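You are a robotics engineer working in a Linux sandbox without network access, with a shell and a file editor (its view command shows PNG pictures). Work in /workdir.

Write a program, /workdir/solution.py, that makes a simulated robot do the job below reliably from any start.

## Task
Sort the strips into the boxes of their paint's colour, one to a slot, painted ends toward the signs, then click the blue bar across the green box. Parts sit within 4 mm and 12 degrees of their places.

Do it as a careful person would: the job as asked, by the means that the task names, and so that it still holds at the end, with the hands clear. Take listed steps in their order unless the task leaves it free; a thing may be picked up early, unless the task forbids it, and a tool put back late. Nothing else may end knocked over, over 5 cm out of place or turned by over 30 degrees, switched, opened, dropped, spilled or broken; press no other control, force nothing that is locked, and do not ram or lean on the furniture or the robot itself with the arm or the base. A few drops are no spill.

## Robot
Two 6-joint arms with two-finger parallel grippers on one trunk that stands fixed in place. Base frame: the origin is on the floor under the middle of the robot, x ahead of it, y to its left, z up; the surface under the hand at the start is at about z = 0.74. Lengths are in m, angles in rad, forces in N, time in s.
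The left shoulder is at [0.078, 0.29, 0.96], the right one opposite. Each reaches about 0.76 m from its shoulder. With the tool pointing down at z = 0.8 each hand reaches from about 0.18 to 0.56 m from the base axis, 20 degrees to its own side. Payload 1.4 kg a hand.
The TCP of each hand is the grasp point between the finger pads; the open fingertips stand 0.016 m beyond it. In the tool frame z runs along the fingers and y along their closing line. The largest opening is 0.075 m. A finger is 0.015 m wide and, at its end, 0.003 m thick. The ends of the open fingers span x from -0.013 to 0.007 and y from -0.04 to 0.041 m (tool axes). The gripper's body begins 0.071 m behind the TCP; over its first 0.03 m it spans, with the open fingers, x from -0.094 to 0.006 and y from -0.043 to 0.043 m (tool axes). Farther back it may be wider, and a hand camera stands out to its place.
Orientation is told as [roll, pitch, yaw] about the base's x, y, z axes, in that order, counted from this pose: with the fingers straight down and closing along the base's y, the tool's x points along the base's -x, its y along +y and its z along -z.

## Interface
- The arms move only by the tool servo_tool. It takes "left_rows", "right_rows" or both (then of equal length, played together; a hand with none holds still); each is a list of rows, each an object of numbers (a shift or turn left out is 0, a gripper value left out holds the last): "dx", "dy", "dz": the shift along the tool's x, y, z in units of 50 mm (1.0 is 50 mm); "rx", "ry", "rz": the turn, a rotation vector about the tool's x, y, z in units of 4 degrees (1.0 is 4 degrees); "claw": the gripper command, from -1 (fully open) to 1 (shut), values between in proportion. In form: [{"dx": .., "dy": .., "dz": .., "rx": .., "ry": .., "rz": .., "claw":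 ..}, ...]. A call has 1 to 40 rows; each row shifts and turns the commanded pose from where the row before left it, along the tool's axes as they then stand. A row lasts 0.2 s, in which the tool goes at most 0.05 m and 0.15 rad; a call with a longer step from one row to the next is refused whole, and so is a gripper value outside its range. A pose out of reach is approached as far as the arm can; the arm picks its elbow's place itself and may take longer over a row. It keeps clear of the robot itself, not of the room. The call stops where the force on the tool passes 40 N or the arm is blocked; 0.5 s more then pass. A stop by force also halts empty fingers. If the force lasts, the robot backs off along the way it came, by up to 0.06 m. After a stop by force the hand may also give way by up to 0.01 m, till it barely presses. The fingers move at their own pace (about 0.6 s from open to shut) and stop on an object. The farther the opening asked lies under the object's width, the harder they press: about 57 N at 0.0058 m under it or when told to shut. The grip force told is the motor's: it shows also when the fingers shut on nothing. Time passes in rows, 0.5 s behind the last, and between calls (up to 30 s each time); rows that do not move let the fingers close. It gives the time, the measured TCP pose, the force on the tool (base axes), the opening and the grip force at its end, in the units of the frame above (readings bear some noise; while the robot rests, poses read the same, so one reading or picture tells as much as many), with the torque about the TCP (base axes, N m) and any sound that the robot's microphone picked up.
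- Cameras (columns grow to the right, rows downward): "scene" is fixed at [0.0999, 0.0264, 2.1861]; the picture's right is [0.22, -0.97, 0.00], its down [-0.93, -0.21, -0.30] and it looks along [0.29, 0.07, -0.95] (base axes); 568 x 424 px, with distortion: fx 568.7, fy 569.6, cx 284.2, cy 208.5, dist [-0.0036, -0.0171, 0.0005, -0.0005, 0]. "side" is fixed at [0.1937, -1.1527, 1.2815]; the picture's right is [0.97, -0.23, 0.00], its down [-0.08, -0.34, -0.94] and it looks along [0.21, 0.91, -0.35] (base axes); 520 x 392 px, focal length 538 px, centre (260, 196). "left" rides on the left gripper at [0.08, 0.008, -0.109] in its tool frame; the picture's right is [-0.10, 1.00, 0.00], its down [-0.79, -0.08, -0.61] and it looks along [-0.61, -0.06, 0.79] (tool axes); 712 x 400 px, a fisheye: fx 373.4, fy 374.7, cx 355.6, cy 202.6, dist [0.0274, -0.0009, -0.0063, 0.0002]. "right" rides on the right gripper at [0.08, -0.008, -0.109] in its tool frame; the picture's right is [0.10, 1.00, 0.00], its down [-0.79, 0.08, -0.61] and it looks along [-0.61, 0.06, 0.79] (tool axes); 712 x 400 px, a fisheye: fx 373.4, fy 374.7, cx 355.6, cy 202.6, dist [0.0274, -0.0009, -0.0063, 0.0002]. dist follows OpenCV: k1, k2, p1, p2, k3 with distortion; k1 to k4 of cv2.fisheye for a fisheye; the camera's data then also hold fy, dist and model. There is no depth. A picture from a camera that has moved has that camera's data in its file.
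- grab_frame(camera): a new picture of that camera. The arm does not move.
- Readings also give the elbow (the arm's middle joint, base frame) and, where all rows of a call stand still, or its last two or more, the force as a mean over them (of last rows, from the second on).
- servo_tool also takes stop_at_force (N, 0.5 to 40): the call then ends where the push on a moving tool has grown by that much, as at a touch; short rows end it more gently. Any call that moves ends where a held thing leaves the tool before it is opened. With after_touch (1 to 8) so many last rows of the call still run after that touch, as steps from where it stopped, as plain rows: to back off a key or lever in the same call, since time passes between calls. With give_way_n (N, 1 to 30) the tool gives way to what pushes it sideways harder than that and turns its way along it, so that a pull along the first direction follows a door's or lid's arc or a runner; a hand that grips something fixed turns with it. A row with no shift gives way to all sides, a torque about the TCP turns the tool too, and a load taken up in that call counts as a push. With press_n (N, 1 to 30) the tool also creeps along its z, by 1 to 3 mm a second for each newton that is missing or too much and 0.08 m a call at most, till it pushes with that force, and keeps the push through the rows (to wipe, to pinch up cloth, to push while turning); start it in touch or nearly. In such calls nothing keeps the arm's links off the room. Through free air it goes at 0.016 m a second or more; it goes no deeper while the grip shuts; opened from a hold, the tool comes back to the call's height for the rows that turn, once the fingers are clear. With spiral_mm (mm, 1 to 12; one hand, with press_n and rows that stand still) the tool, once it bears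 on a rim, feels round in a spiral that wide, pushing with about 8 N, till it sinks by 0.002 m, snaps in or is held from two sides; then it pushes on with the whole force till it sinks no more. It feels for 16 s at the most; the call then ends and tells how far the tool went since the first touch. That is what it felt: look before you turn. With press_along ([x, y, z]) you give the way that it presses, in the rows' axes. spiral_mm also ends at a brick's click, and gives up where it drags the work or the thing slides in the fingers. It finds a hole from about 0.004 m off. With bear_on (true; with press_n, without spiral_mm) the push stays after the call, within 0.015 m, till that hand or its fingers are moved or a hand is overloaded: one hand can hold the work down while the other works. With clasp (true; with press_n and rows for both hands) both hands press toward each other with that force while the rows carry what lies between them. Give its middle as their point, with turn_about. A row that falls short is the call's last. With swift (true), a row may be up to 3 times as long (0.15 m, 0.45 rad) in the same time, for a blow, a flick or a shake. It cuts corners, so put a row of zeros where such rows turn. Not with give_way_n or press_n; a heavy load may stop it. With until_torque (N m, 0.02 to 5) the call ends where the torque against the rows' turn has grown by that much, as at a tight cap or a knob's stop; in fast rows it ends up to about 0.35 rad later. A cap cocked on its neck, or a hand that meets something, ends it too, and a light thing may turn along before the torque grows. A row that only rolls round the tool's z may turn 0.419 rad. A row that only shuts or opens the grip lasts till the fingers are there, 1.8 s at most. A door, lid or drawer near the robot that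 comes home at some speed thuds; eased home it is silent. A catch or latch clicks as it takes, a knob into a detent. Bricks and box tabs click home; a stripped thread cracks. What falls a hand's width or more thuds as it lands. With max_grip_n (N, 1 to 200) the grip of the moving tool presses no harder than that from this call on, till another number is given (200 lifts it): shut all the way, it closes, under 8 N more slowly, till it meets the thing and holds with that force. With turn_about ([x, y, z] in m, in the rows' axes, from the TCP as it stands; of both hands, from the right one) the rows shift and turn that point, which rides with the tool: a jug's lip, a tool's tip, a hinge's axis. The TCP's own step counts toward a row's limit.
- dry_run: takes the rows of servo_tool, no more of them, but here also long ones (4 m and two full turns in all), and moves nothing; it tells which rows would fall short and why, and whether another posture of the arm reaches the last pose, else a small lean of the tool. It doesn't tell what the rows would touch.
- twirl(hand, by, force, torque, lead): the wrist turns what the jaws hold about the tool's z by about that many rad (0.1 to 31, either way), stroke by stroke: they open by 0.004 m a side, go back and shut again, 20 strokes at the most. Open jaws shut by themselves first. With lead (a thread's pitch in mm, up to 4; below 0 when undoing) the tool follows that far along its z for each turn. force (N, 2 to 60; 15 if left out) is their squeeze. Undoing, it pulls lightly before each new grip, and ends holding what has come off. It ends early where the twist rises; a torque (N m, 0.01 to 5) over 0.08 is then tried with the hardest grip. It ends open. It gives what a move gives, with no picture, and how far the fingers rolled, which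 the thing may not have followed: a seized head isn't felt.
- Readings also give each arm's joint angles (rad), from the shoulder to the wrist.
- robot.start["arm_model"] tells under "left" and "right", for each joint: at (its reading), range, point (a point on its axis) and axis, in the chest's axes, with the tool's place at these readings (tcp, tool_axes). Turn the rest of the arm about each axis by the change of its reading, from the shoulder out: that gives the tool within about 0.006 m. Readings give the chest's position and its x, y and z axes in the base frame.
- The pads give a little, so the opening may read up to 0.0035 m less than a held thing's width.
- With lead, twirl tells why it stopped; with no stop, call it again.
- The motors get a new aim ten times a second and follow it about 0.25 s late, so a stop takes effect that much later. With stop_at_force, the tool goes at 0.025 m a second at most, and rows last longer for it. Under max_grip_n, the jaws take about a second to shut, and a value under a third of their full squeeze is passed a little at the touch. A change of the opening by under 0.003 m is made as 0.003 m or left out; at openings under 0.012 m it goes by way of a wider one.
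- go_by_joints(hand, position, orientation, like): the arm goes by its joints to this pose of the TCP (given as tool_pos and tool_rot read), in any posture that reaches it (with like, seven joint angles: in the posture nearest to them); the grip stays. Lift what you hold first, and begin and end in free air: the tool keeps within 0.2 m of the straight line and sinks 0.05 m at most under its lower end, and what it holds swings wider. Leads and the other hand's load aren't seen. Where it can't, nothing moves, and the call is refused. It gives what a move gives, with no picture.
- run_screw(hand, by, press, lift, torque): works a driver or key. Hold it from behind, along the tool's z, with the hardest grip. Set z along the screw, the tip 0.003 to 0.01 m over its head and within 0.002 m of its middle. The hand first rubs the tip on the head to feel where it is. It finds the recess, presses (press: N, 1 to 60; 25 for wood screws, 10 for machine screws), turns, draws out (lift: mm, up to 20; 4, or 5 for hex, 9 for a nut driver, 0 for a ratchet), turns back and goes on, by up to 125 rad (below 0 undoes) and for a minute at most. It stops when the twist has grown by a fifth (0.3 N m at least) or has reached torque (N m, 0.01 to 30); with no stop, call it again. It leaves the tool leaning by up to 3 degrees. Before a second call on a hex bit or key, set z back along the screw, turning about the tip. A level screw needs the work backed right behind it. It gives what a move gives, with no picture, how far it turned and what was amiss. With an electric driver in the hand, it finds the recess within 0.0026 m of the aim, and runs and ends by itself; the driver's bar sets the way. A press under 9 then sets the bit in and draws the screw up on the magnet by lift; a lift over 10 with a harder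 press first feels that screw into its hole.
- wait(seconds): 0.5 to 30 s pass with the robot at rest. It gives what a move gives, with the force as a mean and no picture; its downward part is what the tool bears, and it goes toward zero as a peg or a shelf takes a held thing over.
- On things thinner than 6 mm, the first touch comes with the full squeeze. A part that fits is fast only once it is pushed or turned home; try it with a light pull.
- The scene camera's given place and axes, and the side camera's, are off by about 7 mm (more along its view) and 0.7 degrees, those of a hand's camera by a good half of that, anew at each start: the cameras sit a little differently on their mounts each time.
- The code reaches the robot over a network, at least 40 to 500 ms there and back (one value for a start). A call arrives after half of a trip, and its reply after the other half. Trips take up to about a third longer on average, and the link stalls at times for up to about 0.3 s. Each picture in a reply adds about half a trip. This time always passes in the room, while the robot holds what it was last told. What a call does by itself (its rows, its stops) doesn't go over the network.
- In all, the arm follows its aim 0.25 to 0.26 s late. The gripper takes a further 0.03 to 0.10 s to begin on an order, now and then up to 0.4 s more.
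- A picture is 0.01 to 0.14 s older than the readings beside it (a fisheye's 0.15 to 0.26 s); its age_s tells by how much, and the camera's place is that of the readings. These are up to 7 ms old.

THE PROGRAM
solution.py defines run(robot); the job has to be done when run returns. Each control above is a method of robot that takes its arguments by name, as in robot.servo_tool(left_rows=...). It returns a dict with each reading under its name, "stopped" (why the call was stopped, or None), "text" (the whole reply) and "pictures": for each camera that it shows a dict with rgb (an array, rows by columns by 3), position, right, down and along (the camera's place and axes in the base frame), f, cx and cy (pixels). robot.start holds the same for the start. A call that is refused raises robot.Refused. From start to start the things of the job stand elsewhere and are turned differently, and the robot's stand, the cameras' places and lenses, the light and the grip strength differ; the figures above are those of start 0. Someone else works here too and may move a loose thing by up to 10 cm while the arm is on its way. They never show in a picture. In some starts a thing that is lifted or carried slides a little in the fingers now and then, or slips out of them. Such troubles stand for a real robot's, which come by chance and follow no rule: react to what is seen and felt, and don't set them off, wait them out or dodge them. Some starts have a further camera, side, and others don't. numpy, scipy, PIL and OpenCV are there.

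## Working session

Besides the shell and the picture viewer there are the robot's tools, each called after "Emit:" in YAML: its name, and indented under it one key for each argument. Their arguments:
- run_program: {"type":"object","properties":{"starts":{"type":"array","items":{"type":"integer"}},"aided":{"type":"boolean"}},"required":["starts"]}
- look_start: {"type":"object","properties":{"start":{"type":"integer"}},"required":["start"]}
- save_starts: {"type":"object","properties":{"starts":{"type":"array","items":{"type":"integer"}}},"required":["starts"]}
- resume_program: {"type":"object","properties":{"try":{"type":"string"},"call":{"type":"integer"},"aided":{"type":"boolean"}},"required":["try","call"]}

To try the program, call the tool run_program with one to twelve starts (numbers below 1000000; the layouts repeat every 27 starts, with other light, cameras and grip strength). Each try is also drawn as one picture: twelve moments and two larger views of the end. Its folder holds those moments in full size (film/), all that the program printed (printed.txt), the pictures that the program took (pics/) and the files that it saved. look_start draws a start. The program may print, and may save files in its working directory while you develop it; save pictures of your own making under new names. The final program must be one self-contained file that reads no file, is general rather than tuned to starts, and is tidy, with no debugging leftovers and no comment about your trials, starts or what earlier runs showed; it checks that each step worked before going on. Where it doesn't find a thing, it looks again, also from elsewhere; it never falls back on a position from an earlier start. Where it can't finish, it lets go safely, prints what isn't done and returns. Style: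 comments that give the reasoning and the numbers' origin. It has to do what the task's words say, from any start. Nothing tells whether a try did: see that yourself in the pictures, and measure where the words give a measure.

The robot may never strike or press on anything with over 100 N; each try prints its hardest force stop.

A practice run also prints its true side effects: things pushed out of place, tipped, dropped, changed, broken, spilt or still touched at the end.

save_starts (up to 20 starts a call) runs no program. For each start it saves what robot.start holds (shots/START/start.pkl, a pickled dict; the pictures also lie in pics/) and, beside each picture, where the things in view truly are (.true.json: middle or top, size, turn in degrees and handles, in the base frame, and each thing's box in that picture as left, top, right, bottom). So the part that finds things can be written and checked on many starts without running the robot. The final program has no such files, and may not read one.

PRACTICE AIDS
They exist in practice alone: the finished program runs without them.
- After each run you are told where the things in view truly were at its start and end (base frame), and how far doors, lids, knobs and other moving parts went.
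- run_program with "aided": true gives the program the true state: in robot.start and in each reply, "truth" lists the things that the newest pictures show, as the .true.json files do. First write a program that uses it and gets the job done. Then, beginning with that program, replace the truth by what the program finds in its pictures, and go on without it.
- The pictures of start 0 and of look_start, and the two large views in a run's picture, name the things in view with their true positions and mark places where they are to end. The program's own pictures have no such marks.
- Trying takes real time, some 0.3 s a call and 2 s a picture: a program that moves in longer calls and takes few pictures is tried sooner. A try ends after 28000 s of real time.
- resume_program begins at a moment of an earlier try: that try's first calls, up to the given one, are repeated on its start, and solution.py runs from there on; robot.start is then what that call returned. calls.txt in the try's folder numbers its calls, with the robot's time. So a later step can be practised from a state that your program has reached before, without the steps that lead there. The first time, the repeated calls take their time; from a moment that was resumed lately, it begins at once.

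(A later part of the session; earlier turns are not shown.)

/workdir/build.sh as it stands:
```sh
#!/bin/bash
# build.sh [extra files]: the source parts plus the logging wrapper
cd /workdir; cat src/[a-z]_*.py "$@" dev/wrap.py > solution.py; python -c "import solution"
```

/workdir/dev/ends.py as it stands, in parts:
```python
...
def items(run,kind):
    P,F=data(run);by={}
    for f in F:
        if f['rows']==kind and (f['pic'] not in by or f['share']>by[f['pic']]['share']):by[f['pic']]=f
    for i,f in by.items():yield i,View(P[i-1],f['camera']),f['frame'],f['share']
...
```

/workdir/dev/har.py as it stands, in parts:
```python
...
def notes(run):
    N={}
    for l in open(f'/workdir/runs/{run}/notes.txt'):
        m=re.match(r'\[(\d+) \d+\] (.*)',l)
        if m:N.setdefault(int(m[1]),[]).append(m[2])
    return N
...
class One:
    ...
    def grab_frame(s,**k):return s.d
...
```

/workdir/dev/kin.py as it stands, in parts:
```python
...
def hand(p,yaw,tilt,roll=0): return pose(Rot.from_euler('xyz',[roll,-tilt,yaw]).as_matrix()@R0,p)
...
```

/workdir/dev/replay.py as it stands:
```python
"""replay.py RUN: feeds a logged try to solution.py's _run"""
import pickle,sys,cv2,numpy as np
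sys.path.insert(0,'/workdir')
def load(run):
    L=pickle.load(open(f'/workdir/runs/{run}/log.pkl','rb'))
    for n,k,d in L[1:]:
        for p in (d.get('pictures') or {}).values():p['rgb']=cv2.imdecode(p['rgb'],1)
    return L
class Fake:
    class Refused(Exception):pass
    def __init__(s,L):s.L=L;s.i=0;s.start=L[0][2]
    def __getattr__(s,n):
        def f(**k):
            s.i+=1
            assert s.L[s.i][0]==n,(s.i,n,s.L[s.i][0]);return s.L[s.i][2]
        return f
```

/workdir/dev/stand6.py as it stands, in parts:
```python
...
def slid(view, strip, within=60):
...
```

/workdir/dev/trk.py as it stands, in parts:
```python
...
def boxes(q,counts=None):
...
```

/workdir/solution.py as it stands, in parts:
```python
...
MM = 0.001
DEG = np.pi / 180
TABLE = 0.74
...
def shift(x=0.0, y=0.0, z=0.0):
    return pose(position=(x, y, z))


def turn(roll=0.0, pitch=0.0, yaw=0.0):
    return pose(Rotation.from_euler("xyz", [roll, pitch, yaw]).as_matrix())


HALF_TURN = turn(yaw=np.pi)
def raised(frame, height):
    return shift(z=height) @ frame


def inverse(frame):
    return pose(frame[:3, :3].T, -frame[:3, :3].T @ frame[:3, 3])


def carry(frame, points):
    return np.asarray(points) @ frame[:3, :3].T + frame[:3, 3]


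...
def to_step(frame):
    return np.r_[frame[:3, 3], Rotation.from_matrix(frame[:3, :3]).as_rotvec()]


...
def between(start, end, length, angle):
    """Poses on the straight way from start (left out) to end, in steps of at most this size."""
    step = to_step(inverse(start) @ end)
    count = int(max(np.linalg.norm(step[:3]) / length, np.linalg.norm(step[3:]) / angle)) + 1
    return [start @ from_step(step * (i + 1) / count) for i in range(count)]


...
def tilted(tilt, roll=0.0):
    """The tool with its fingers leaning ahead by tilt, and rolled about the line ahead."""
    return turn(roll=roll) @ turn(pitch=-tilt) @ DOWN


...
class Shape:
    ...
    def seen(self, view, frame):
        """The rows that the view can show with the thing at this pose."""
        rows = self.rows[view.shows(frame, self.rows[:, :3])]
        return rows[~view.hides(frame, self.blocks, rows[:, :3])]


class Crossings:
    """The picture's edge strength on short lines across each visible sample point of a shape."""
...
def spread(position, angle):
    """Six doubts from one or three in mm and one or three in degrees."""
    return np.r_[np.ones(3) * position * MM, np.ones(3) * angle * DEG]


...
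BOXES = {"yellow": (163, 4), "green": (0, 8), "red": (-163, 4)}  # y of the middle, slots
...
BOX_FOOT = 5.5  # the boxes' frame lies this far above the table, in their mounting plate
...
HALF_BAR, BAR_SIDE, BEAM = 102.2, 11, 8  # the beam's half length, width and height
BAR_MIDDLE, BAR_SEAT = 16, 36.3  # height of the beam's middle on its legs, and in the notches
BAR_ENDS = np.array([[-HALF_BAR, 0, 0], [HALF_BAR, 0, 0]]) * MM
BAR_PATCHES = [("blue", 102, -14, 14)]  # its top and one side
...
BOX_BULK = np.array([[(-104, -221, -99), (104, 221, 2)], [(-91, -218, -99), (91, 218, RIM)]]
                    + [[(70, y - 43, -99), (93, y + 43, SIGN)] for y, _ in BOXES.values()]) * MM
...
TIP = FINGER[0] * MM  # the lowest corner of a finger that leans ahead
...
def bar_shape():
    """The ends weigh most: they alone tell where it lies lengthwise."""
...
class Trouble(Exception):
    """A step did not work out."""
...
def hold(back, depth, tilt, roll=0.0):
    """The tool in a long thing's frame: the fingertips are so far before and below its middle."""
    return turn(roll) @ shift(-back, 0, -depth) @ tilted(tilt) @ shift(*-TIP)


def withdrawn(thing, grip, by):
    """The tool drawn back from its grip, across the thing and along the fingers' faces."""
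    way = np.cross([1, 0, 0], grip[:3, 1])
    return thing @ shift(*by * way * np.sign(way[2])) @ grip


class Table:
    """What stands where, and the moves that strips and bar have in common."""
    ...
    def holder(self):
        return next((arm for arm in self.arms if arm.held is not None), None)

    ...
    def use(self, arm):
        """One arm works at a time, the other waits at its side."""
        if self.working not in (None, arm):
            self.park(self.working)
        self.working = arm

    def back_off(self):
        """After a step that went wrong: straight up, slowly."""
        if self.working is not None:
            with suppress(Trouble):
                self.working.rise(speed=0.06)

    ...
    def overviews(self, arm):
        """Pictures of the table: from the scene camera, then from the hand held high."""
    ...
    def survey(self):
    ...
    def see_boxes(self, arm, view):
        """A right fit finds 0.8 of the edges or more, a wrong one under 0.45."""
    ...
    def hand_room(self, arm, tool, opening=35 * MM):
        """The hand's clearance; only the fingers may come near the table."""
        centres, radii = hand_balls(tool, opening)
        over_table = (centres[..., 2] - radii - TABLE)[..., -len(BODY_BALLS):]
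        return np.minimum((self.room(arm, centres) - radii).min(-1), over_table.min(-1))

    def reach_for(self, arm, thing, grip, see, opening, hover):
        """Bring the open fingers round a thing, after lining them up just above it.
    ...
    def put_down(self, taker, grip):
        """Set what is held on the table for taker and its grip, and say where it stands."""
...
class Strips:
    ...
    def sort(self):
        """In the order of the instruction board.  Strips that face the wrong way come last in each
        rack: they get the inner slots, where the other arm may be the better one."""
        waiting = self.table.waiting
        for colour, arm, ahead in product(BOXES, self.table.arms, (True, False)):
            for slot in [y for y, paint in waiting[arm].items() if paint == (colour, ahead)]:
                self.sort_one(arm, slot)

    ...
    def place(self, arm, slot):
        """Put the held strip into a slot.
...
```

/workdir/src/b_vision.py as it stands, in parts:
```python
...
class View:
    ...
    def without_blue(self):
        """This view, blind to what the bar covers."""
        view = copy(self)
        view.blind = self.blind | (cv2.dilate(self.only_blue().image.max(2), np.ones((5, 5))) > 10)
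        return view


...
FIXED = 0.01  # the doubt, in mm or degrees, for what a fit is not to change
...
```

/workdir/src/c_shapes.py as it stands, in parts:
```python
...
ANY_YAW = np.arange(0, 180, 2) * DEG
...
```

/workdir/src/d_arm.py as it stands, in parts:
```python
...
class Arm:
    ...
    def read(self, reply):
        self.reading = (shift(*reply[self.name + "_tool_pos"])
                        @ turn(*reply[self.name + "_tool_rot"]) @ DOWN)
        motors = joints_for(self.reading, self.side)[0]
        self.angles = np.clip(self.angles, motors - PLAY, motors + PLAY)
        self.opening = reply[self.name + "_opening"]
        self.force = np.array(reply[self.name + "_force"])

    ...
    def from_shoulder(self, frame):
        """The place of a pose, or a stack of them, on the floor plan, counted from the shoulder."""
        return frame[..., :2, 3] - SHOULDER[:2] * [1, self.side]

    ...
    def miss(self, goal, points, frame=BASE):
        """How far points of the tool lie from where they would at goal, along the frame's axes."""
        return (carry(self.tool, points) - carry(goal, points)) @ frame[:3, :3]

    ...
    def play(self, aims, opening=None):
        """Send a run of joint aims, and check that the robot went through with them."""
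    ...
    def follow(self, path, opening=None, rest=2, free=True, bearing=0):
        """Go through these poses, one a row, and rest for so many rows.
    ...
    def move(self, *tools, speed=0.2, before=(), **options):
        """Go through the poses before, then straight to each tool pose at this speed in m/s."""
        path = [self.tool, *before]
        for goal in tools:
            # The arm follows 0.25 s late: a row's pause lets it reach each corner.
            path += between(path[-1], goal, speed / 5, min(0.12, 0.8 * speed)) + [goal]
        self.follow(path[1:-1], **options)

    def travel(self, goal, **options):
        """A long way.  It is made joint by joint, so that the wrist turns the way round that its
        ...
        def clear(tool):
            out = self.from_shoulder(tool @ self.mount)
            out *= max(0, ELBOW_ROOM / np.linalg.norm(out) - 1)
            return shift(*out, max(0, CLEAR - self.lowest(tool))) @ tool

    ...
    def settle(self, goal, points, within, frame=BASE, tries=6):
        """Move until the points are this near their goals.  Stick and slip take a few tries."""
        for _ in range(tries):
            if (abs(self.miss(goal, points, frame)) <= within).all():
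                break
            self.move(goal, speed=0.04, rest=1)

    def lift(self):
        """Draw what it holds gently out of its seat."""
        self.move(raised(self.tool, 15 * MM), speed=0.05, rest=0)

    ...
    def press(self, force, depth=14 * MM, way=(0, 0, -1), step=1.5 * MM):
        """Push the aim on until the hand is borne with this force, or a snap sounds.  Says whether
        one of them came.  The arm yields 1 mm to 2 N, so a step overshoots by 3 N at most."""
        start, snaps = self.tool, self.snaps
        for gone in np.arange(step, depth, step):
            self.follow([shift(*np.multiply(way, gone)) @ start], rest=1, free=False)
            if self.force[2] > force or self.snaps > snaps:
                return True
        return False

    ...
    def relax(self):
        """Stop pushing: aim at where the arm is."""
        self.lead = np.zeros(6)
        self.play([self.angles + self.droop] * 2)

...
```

```bash
cd /workdir && python - <<'E'
s=open('/workdir/src/d_arm.py').read()
s=s.replace("The arm yields 1 mm to 2 N, so a step overshoots by 3 N at most.","The arm yields 1 mm to about 3 N, so a step adds only a few newtons.")
open('/workdir/src/d_arm.py','w').write(s)
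E
cat > src/g_bar.py <<'E'


# ---------------------------------------------------------------------------------- the bar

BAR_OPENING = 35 * MM  # 4 mm to each side of the beam's diagonal
BAR_SEEN = 0.55  # a right fit finds about 0.8 of its edges, a wrong one 0.2
# Ways to take the bar are ranked by a cost that counts degrees of roll, with surcharges for too
# little room or reach.  The worst that is tried has about 2 mm of room between hand and sign.
GOOD_COST, WORST_COST = 60, 130


def bar_grip(back, tilt, roll=0.0):
    """The fingertips go 6 mm past the beam's middle, or until the lower one is 1 mm above the
    table."""
    lower = BAR_OPENING / 2 + 2.5 * MM
    depth = min(6 * MM, ((BAR_MIDDLE - 1) * MM - lower * abs(np.sin(roll))) / np.cos(roll))
    return hold(back, depth, tilt, roll)


def shortfall(room, ease):
    """The millimetres of room short of 14, and of reach short of 5."""
    return (14 - room / MM).clip(0), (5 - 100 * ease).clip(0)


class Bar:
    """It may stand behind the boxes, at the limit of reach; a tilted, rolled hand gets farthest."""

    def __init__(self, table):
        self.table = table
        self.tried = None  # the poses of bar and tool in the last attempt to bring it nearer
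        self.failed = []  # the tool's poses in the attempts that left it where it was
        back, tilt, roll = np.array(list(product(
            (30, 45, 60, 70, 80, 88), (4, 12, 20, 26, 30, 33, 36, 39), range(-42, 43, 3)))).T
        self.grips = np.array(list(map(bar_grip, back * MM, tilt * DEG, roll * DEG)))
        self.hovers = np.array([withdrawn(BASE, grip, 20 * MM) for grip in self.grips])
        self.costs = abs(roll) + back / 8 + abs(tilt - 20) / 3
        # Poses of the tool with a shut fingertip on a point.
        self.pokes = np.array([
            turn(yaw=aside * DEG) @ tilted(lean * DEG) @ turn(yaw=spin * DEG) @ shift(*-TIP)
            for aside, lean, spin in product(range(-30, 31, 15), range(8, 66, 3),
                                             range(-105, 106, 15))])

    def install(self):
        """A bar that can't be gripped as its notches demand is first brought to a better place."""
        table = self.table
        placer, grip, roll = self.plan_laying()
        reason = "it cannot be brought within reach"
        for _ in range(20):
            try:
                if table.holder:
                    table.put_down(placer, grip)
                bar = self.find()
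                for facing in (bar, bar @ HALF_TURN):
                    tool = facing @ grip
                    if placer.ease(tool) > 0 and table.hand_room(placer, tool) > 8 * MM:
                        self.take(placer, facing, grip)
                        snaps = placer.snaps
                        self.lay(placer, roll)
                        return self.click(placer, snaps)
                self.bring_nearer(bar)
            except Trouble as trouble:
                reason = str(trouble)
                table.back_off()
        raise Trouble(f"the bar does not get into its place ({reason})")

    # ------------------------------------------------------------------------------ seeing

    def find(self):
        """From above, for the signs hide it from a hand.  It stands on the table or on a box."""
        table, doubt = self.table, spread([5, 5, 0.1], [FIXED, FIXED, 3])
        for view in (view for arm in table.arms for view in table.overviews(arm)):
            for on_box, height in ((False, BAR_MIDDLE), (True, BOX_FOOT + BAR_SEAT + 4)):
                bar, _ = spot(view, BAR_PATCHES, height, ANY_YAW, (0.15, 0.95, -0.7, 0.8))
                if (table.room(table.arms[0], bar[:3, 3]) < 0) == on_box:
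                    bar, share = see_bar(view, raised(bar, height * MM), doubt)
                    if share > BAR_SEEN:
                        return bar
        raise Trouble("it is not found")

    def see_lying(self, arm, view, found, last):
        """Measure the bar near where it was found.  Where a sign hides it, the last look stands."""
        view.screens = [(self.table.boxes[arm], BOX_BULK + [[-2 * MM], [2 * MM]])]
        if len(bar_shape().seen(view, last)) < 50:  # a fifth of its edges
            return last
        bar, share = see_bar(view, found, spread([3, 5, 2], [FIXED, 0.6, 2]))
        if share < BAR_SEEN:
            raise Trouble("it is not where it was")
        return bar

    def see_held(self, arm, view, doubt):
        """Correct the held bar's pose; if that fails, look farther, for it may have slid."""
        guess = arm.tool @ arm.held
        if arm.opening < (2 * BAR_SIDE + 0.5) * MM:  # the beam lies flat against the pads
            guess = guess @ turn(roll=np.arcsin(arm.held[1, 2]) * np.sign(arm.held[1, 1]))
        for widen in (1, 4):
            bar, share = see_bar(view, guess, widen * doubt)
            if share > 0.6:
                arm.held = inverse(arm.tool) @ bar
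                return
        raise Trouble("it has moved in the fingers")

    # ------------------------------------------------------------------------------ fetching

    def bring_nearer(self, bar):
        """Take the bar up if there is a good grip, else drag it toward a place that has one."""
        if self.tried is not None and np.linalg.norm((self.tried[0] - bar)[:2, 3]) < 12 * MM:
            self.failed.append(self.tried[1])
        cost, arm, facing, grip = self.best_grip(bar)
        drag = None
        if cost > GOOD_COST:  # dragging has to be clearly better, unless there is no grip at all
            drag = self.best_drag(bar, cost - 10 if cost < WORST_COST else np.inf)
        if drag is not None:
            self.tried = (bar, drag[1])
            self.drag(bar, *drag)
        elif cost < WORST_COST:
            self.tried = (bar, facing @ grip)
            self.fetch(arm, facing, grip)
        else:
            raise Trouble("it lies out of reach")

    def setbacks(self, tools):
        """An added cost for each failed attempt from a like pose, so that another gets its turn."""
        return sum(30 * (abs(tools - failed).max((1, 2)) < 0.15) for failed in self.failed)

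    def best_grip(self, bar):
        """The best way to take the bar up: its cost, the arm, the bar's pose and the grip."""
        best = (np.inf, None, None, None)
        for arm, facing in product(self.table.arms, (bar, bar @ HALF_TURN)):
            ease = arm.ease(facing @ self.grips)
            near = np.flatnonzero(ease > -0.03)
            tools = facing @ np.stack([self.grips[near], self.hovers[near]])
            room = self.table.hand_room(arm, tools).min(0)
            room += bar[2, 3] - TABLE - BAR_MIDDLE * MM  # on a box, the fingers may dip into it
            tight, far = shortfall(room, ease[near])
            costs = self.costs[near] + 8 * tight + 4 * far + self.setbacks(tools[0])
            if costs.min(initial=np.inf) < best[0]:
                best = (costs.min(), arm, facing, self.grips[near[costs.argmin()]])
        return best

    def best_drag(self, bar, limit):
        """The best drag that costs less than limit with the grip after it: the arm, the tool's
        first pose, a step of 20 mm and their number.  None if there is none.

        The bar is 24 mm high and 22 mm wide: drawn over 25 degrees off its length, it might tip.
        """
        table, goals, best = self.table, [], None
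        for end, veer in product((0, 180), range(-24, 25, 12)):
            step = (bar @ turn(yaw=(end + veer) * DEG))[:3, 0] * 20 * MM
            for count in range(2, 17, 2):
                goal = shift(*count * step) @ bar
                line = carry(goal, np.linspace(*BAR_ENDS, 9))
                if table.room(table.arms[0], line).min() < (BAR_SIDE + 4) * MM:
                    break
                goals.append((self.best_grip(goal)[0] + 2 * count + abs(veer) / 4, step, count))
        for goal_cost, step, count in sorted(goals, key=lambda goal: goal[0])[:8]:
            if goal_cost < min(limit, WORST_COST):
                cost, arm, start, count = self.best_stroke(bar, step, count)
                if goal_cost + cost < limit:
                    limit, best = goal_cost + cost, (arm, start, step, count)
        return best

    def best_stroke(self, bar, step, count):
        """The best way to draw the bar by up to so many steps: its cost, the arm, the tool's first
        pose and the number of steps.  A stroke that ends early costs more.

        A shut fingertip on its top reaches 50 mm farther than a grip, and fits between the signs.
        """
        best = (np.inf, None, None, 0)
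        for arm, along in product(self.table.arms, np.arange(-80, 81, 20) * MM):
            tools = arm.facing(bar @ shift(along, 0, BEAM * MM)) @ self.pokes
            risks = np.zeros(len(tools))
            for done in range(count + 1):
                moved = shift(*done * step) @ tools
                ease, room = arm.ease(moved), self.table.hand_room(arm, moved, 0)
                tight, far = shortfall(room, ease)
                free = (ease > -0.03) & (room > 4 * MM)
                if not free.any():
                    break
                tools, risks = tools[free], np.maximum(risks, 5 * tight + 2 * far)[free]
                costs = risks + self.setbacks(tools) + 15 * np.log(count / max(done, 1))
                if done >= 2 and costs.min() < best[0]:
                    best = (costs.min(), arm, tools[costs.argmin()], done)
        return best

    def drag(self, found, arm, start, step, count):
        """Draw the bar along the table.  It follows a finger that bears on it with 2 N or more."""
        self.table.use(arm)
        arm.travel(raised(start, 25 * MM), opening=0)
        bar = found
        for height in (14, 5):
            bar = self.see_lying(arm, arm.look(), found, bar)
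            touch = raised(shift(*(bar - found)[:3, 3]) @ start, height * MM)
            arm.move(touch, speed=0.04)
        arm.settle(touch, [TIP], 2 * MM)
        touch, bearing = raised(touch, -6 * MM), arm.bearing(3.5)
        arm.move(touch, speed=0.02, free=False, rest=0)
        arm.follow([touch], rest=3, free=False, bearing=bearing)
        for _ in range(count):
            last, touch = touch, shift(*step) @ touch
            arm.follow(between(last, touch, 7 * MM, 1), rest=1, free=False, bearing=bearing)
            if (abs(arm.miss(touch, [TIP])) > np.array([15, 15, 8]) * MM).any():
                break  # the finger is caught, or has slid off
        arm.relax()
        arm.lift()

    def fetch(self, arm, bar, grip):
        """Take the bar up and see how it is held: nearer the shoulder, with no sign in the way,
        but no nearer than 0.35 m, where it would meet the robot's body."""
        self.take(arm, bar, grip)
        back = np.clip(np.linalg.norm(arm.from_shoulder(arm.tool)) - 0.35, 0, 0.13)
        arm.travel(shift(*arm.facing(arm.tool)[:3, :3] @ [-back, 0, 0.08]) @ arm.tool)
        self.see_held(arm, arm.look(), spread([4, 2, 2], [4, 2, 2]))

    def take(self, arm, found, grip):
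        """Take the bar from the table.  A rolled hand holds the beam by two opposite edges, which
        lie so low that the lower finger has to feel for the table."""
        def see(view, last):
            return self.see_lying(arm, view, found, last)

        bar, _ = self.table.reach_for(arm, found, raised(grip, 3 * MM), see, BAR_OPENING, 20 * MM)
        if abs(grip[2, 1]) > np.sin(15 * DEG):
            arm.press(5, way=(bar @ grip - withdrawn(bar, grip, 1))[:3, 3])
            bar = see(arm.look(), bar)
        # Not quite shut at first: if the upper finger misses its edge, the lower one only nudges
        # the bar by 4 mm.  On the beam the fingers read 21 mm or more.
        arm.grip(18.5 * MM, rest=4)
        if arm.opening < 20 * MM:
            arm.grip(BAR_OPENING)
            raise Trouble("the fingers have missed it")
        arm.held = inverse(arm.tool) @ bar
        arm.held[1, 3] = 0  # the fingers centre it
        arm.grip(0)
        arm.lift()

    # ------------------------------------------------------------------------------ fitting

    def seat(self, arm):
        """The bar's pose in the notches, with its x pointing away from this arm's side."""
        return self.table.boxes[arm] @ shift(z=BAR_SEAT * MM) @ turn(yaw=-arm.side * np.pi / 2)

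    def plan_laying(self):
        """The arm, grip and roll with which the bar reaches its notches most nearly level.  Less
        weight goes to a grip near its middle, an upright hand and ease; a tie, to the left arm."""
        options = []
        for arm, back, tilt, roll in product(self.table.arms, (40, 55, 70), (22, 30, 36),
                                             range(-24, 25, 2)):
            grip = bar_grip(back * MM, tilt * DEG)
            tool = self.seat(arm) @ turn(roll * DEG) @ grip
            ease = min(arm.ease(tool), arm.ease(raised(tool, 20 * MM)))
            if ease > 0.03:
                cost = abs(roll) + back / 15 + tilt / 8 - 10 * min(ease, 0.3) - arm.side
                options.append((cost, arm, grip, roll * DEG))
        if not options:
            raise Trouble("the notches are out of reach")
        return min(options, key=lambda option: option[0])[1:]

    def lay(self, arm, roll):
        """Lay the bar into the green box's notches.

        Its legs straddle the box with 2 mm of play.  So the near leg goes down first, clear of its
        wall, and is brought up against it.  The notches leave as little: a bar that has landed
        on the rim drops into them when the loosened fingers stroke it from side to side.
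        """
        def at(x, height, slope=5 * DEG):
            """The tool with the bar's near end this far along and above its seat."""
            end = shift(-HALF_BAR * MM)
            return (self.seat(arm) @ shift(x * MM, 0, height * MM) @ end @ turn(roll, -slope)
                    @ inverse(end) @ inverse(arm.held))

        def look():
            """Measure bar and boxes, and say how far the near end lies above its seat."""
            view = arm.look()
            self.see_held(arm, view, spread([2, 1, 1], [2, 1, 1]))
            self.table.see_boxes(arm, view.without_blue())
            return carry(inverse(self.seat(arm)) @ arm.tool @ arm.held, BAR_ENDS[0])[2]

        arm.travel(at(0, 45), rest=0)
        arm.move(at(-3, 30), speed=0.05)
        look()
        for _ in range(3):
            arm.move(raised(arm.tool, max(0, (at(-3, 20) - arm.tool)[2, 3])), at(-3, 22),
                     speed=0.05)
            look()
            arm.move(at(-3, 19), speed=0.04)  # the leg then hangs 4 mm above the rim
            arm.settle(at(-3, 19), carry(arm.held, BAR_ENDS), np.array([1.3, 2, 3]) * MM,
                       self.seat(arm))
            arm.move(at(-3, 0), speed=0.02, free=False)
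            if look() < 5 * MM:  # a leg that stands on the wall holds it 7 mm up
                break
        arm.move(at(4.5, 1), at(4, 0, 0), speed=0.02, free=False)
        arm.relax()
        level, arm.held = at(1, 3, 0), None
        arm.grip(28 * MM)  # with 3 mm to each side, strokes of 5.5 mm move it by 2.5 mm
        across = self.seat(arm)[:3, 1] * 5.5 * MM
        arm.move(shift(*across) @ level, shift(*-across) @ level, level, speed=0.02, free=False)
        arm.grip(BAR_OPENING)
        arm.move(raised(arm.tool, 30 * MM), speed=0.05, rest=0)

    def click(self, arm, snaps):
        """Check that the bar lies in its notches, and press its middle with the shut fingertips
        until the arm has heard more than so many snaps.  It snaps at a reading of about 22 N."""
        def above(height, tilt):
            top = arm.facing(raised(self.seat(arm), (BEAM + height) * MM))
            return top @ tilted(tilt * DEG) @ shift(*-TIP)

        tilt = next((tilt for tilt in range(20, 44, 2) if arm.ease(above(0, tilt)) > 0.1), 44)
        for _ in range(3):
            if arm.snaps > snaps:
                return
            arm.travel(above(60, tilt), opening=0, rest=4)
            view = arm.look()
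            self.table.see_boxes(arm, view.without_blue())
            bar, share = see_bar(view, self.seat(arm), spread([1.5, 2, 3], [3, 1.5, 0.7]))
            off = carry(inverse(self.seat(arm)) @ bar, BAR_ENDS) - BAR_ENDS
            if share < BAR_SEEN or abs(off).max() > 4 * MM:  # on the rim it lies 7 mm too high
                raise Trouble("it does not lie in its notches")
            arm.move(above(8, tilt), speed=0.05)
            arm.settle(above(6, tilt), [TIP], 2 * MM)
            arm.press(28, 34 * MM, step=2 * MM)
            arm.relax()
            arm.move(above(30, tilt), speed=0.05, rest=0)
        if arm.snaps == snaps:
            raise Trouble("it does not snap in")
E
cat > src/h_run.py <<'E'


# ---------------------------------------------------------------------------------- the job

def run(robot):
    table = Table(robot)
    slots = sum(count for _, count in BOXES.values())
    try:
        table.survey()
        Strips(table).sort()
        Bar(table).install()
        print(f"Done: {len(table.placed)} strips are in their slots and the bar has clicked in.")
    except (Trouble, robot.Refused) as trouble:
        print(f"Not done: {slots - len(table.placed)} of {slots} strips are not in their slots and "
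              f"the bar has not clicked in, because {trouble}.")
    # What is still held is set down on the table, and the hands go clear.
    for _ in range(3):
        with suppress(Trouble, robot.Refused):
            table.back_off()
            if table.holder:
                table.put_down(table.holder, inverse(table.holder.held))
            table.use(None)
            return
    print("An arm could not set down its load or go clear; it stays where it is.")
E
cat > dev/wrap.py <<'E'


# ---- development wrapper
import pickle as _pk, traceback as _tb
np.set_printoptions(precision=4, suppress=True, linewidth=200)
_LOG = []
_TXT = []
def note(*a):
    _TXT.append('[%d %.0f] ' % (_Proxy.npic, _Proxy.time) + ' '.join(str(np.round(x, 2)) if isinstance(x, (np.ndarray, float, np.floating)) else str(x) for x in a))
class _Proxy:
    npic = 0; time = 0
    def __init__(s, r):
        s._r = r; s.start = r.start; s.Refused = r.Refused; _LOG.append(('start', {}, r.start))
    def __getattr__(s, n):
        f = getattr(s._r, n)
        def g(**k):
            r = f(**k); d = dict(r)
            if d.get('pictures'):
                _Proxy.npic += 1
                d['pictures'] = {c: dict(p, rgb=cv2.imencode('.png', p['rgb'])[1]) for c, p in d['pictures'].items()}
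            _Proxy.time = r.get('time', _Proxy.time)
            if r.get('stopped') or 'out of reach' in r.get('text', ''): note('STOP', r.get('stopped'), [l for l in r['text'].split('\n') if 'reach' in l])
            for key in r:
                if 'sound' in key or 'hear' in key: note('SOUND', key, r[key])
            _LOG.append((n, k, d)); return r
        return g
import sys as _sys
_FITS = []
def _who(n=2):
    f = _sys._getframe(n)
    while f.f_code.co_name in ('<genexpr>', '<listcomp>', 'best_of', 'w', 'fit', 'see_bar'): f = f.f_back
    return f.f_code.co_name
_fit, _see_bar, _refine, _lengthwise, _near_end, _spot, _search = fit, see_bar, refine, lengthwise, near_end, spot, search
_BAR_ROWS = len(bar_shape().rows)
def _keep(view, rows, guess, doubt, r, what):
    note(what, r[1], to_step(inverse(guess) @ r[0]) * 1000, r[0][:3, 3] * 1000)
    _FITS.append(dict(pic=_Proxy.npic, camera=view.camera, blind=np.packbits(view.blind), screens=view.screens, rows=rows, guess=guess, doubt=doubt, frame=r[0], share=r[1])); return r
def fit(view, shape, guess, doubt):
    r = _fit(view, shape, guess, doubt); who = _who()
    return r if len(shape.rows) == _BAR_ROWS or who in ('sweep', 'best_in_row') else _keep(view, len(shape.rows), guess, doubt, r, 'fit:' + who)
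def see_bar(view, guess, doubt):
    return _keep(view, _BAR_ROWS, guess, doubt, _see_bar(view, guess, doubt), 'bar:' + _who())
def refine(view, shape, frame, guess, doubt, *a):
    r = _refine(view, shape, frame, guess, doubt, *a)
    if _sys._getframe(1).f_code.co_name == 'take_up': note('touched', r[1], to_step(inverse(guess) @ r[0]) * 1000, r[0][:3, 3] * 1000)
    return r
def lengthwise(view, strip):
    r = _lengthwise(view, strip); note('lengthwise', (inverse(strip) @ r[0])[0, 3] * 1000, r[1] is NO_TURN); return r
def near_end(*a):
    r = _near_end(*a); note('end', r * 1000); return r
def spot(view, patches, *a):
    r = _spot(view, patches, *a); note('spot', patches[0][0], r[0][:2, 3] * 1000, np.arctan2(r[0][1, 0], r[0][0, 0]) / DEG, r[1]); return r
def search(*a):
    r = _search(*a); note('search', r[1]); return r
def _trouble(s, m):
    Exception.__init__(s, m); note('TROUBLE', _who(), m)
Trouble.__init__ = _trouble
def _trace(cls, name, after=None):
    f = getattr(cls, name)
    def w(s, *a, **k):
        if after is None: note('>', name, *[x.name if isinstance(x, Arm) else x[:3, 3] * 1000 if isinstance(x, np.ndarray) and x.shape == (4, 4) else x for x in a])
        r = f(s, *a, **k)
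        if after is not None: note('<', name, *after(s, r, a))
        return r
    setattr(cls, name, w)
for _c, _n in ((Strips, 'sort_one'), (Strips, 'take_up'), (Strips, 'place'), (Bar, 'drag'), (Bar, 'fetch'), (Bar, 'take'), (Bar, 'lay'), (Bar, 'click'), (Table, 'put_down')): _trace(_c, _n)
_trace(Arm, 'press', lambda s, r, a: (r, s.tool[:3, 3] * 1000, s.force))
_trace(Table, 'calibrate', lambda s, r, a: [x.offsets * 1000 for x in s.arms])
_trace(Table, 'free_place', lambda s, r, a: (r[:3, 3] * 1000, np.arctan2(r[1, 0], r[0, 0]) / DEG))
_trace(Strips, 'take', lambda s, r, a: (to_step(inverse(a[0].held))[:3] * 1000,))
_share = Crossings.share
def _sh(s, within=1.0):
    r = _share(s, within)
    if within == 1.5: note('seated', r)
    return r
Crossings.share = _sh
_run = run
def run(robot):
    try:
        p = _Proxy(robot); _run(p); p.grab_frame(camera='scene')
    except BaseException:
        note(_tb.format_exc()); print(_tb.format_exc()[-600:])
    finally:
        open('notes.txt', 'w').write('\n'.join(_TXT) + '\n'); _pk.dump(_LOG, open('log.pkl', 'wb')); _pk.dump(_FITS, open('fits.pkl', 'wb'))
E
cat > dev/s.sh <<'E'
#!/bin/bash
# summary of a batch
for d in /workdir/runs/$1_*; do echo "== $(basename $d) seated $(grep -c '] seated' $d/notes.txt) min $(grep '] seated' $d/notes.txt | awk '{print $4}' | sort -n | head -1) ups $(grep -c '> take_up' $d/notes.txt) pics $(tail -1 $d/notes.txt | cut -d']' -f1)] $(grep -c 'heard snap' $d/notes.txt) snap"; grep -E 'TROUBLE|STOP|SOUND|Error' $d/notes.txt | grep -v 'heard snap' | tr -s ' ' | cut -c1-120 | head -${2:-10}; done
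E
./build.sh; cat src/[a-z]_*.py > /tmp/final.py; awk 'length>100{print FILENAME": "FNR": "length}' src/*.py; python -m pyflakes /tmp/final.py 2>&1 | head; python -c "
import solution as S;print(len(S.bar_shape().rows))"
cat > /tmp/r.py <<'E'
import sys;sys.path+=['/workdir','/workdir/dev']
from replay import *
import solution as S, numpy as np
L=load(sys.argv[1])
class F(Fake):
    def __getattr__(s,n):
        def f(**k):
            s.i+=1
            m,k0,d=s.L[s.i]
            assert m==n,(s.i,n,m)
            if n=='servo_tool':
                key=[x for x in k if 'rows' in x][0]
                a=np.array([[r.get(c,0) for c in('dx','dy','dz','rx','ry','rz','claw')] for r in k[key]]);b=np.array([[r.get(c,0) for c in('dx','dy','dz','rx','ry','rz','claw')] for r in k0[key]])
                assert a.shape==b.shape and abs(a-b).max()<1e-4,(s.i,a.shape,b.shape,abs(a-b).max() if a.shape==b.shape else 0)
            return d
        return f
try:S._run(S._Proxy(F(L)))
except AssertionError as e:print('diverges',e,len(L))
print('\n'.join(S._TXT[-6:]))
E
python /tmp/r.py 027_start297
```

```text
python3.13: No module named pyflakes
288
diverges (32, (7, 7), (7, 7), np.float64(0.0002894187962478312)) 588
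[11 53] < calibrate [ 34.59  17.31 -17.65  66.52  16.03 -16.93] [  5.68  22.44 -25.59  -0.2   38.61 -14.16]
[12 58] fit:overviews 0.78 [-13.23  -3.39  -5.33  -0.     0.   -36.21] [493.17  51.69 739.71]
[12 58] spot brown [440.   425.38] -18.0 0.59
[13 62] search 0.98
[14 66] search 0.99
[15 69] search 0.98
```

```bash
cd /workdir; ls; wc -l src/*.py dev/wrap.py; cat build.sh; grep -n "a fifth" src/*.py
```

```text
build.sh
dev
old
pics
runs
shots
solution.py
src
start0
tools.py
v
  141 src/a_geo.py
  328 src/b_vision.py
  253 src/c_shapes.py
  213 src/d_arm.py
  267 src/e_job.py
  226 src/f_strips.py
  323 src/g_bar.py
   24 src/h_run.py
   84 dev/wrap.py
 1859 total
#!/bin/bash
# build.sh [extra files]: the source parts plus the logging wrapper
cd /workdir; cat src/[a-z]_*.py "$@" dev/wrap.py > solution.py; python -c "import solution"
src/g_bar.py:83:        if len(bar_shape().seen(view, last)) < 50:  # a fifth of its edges
```

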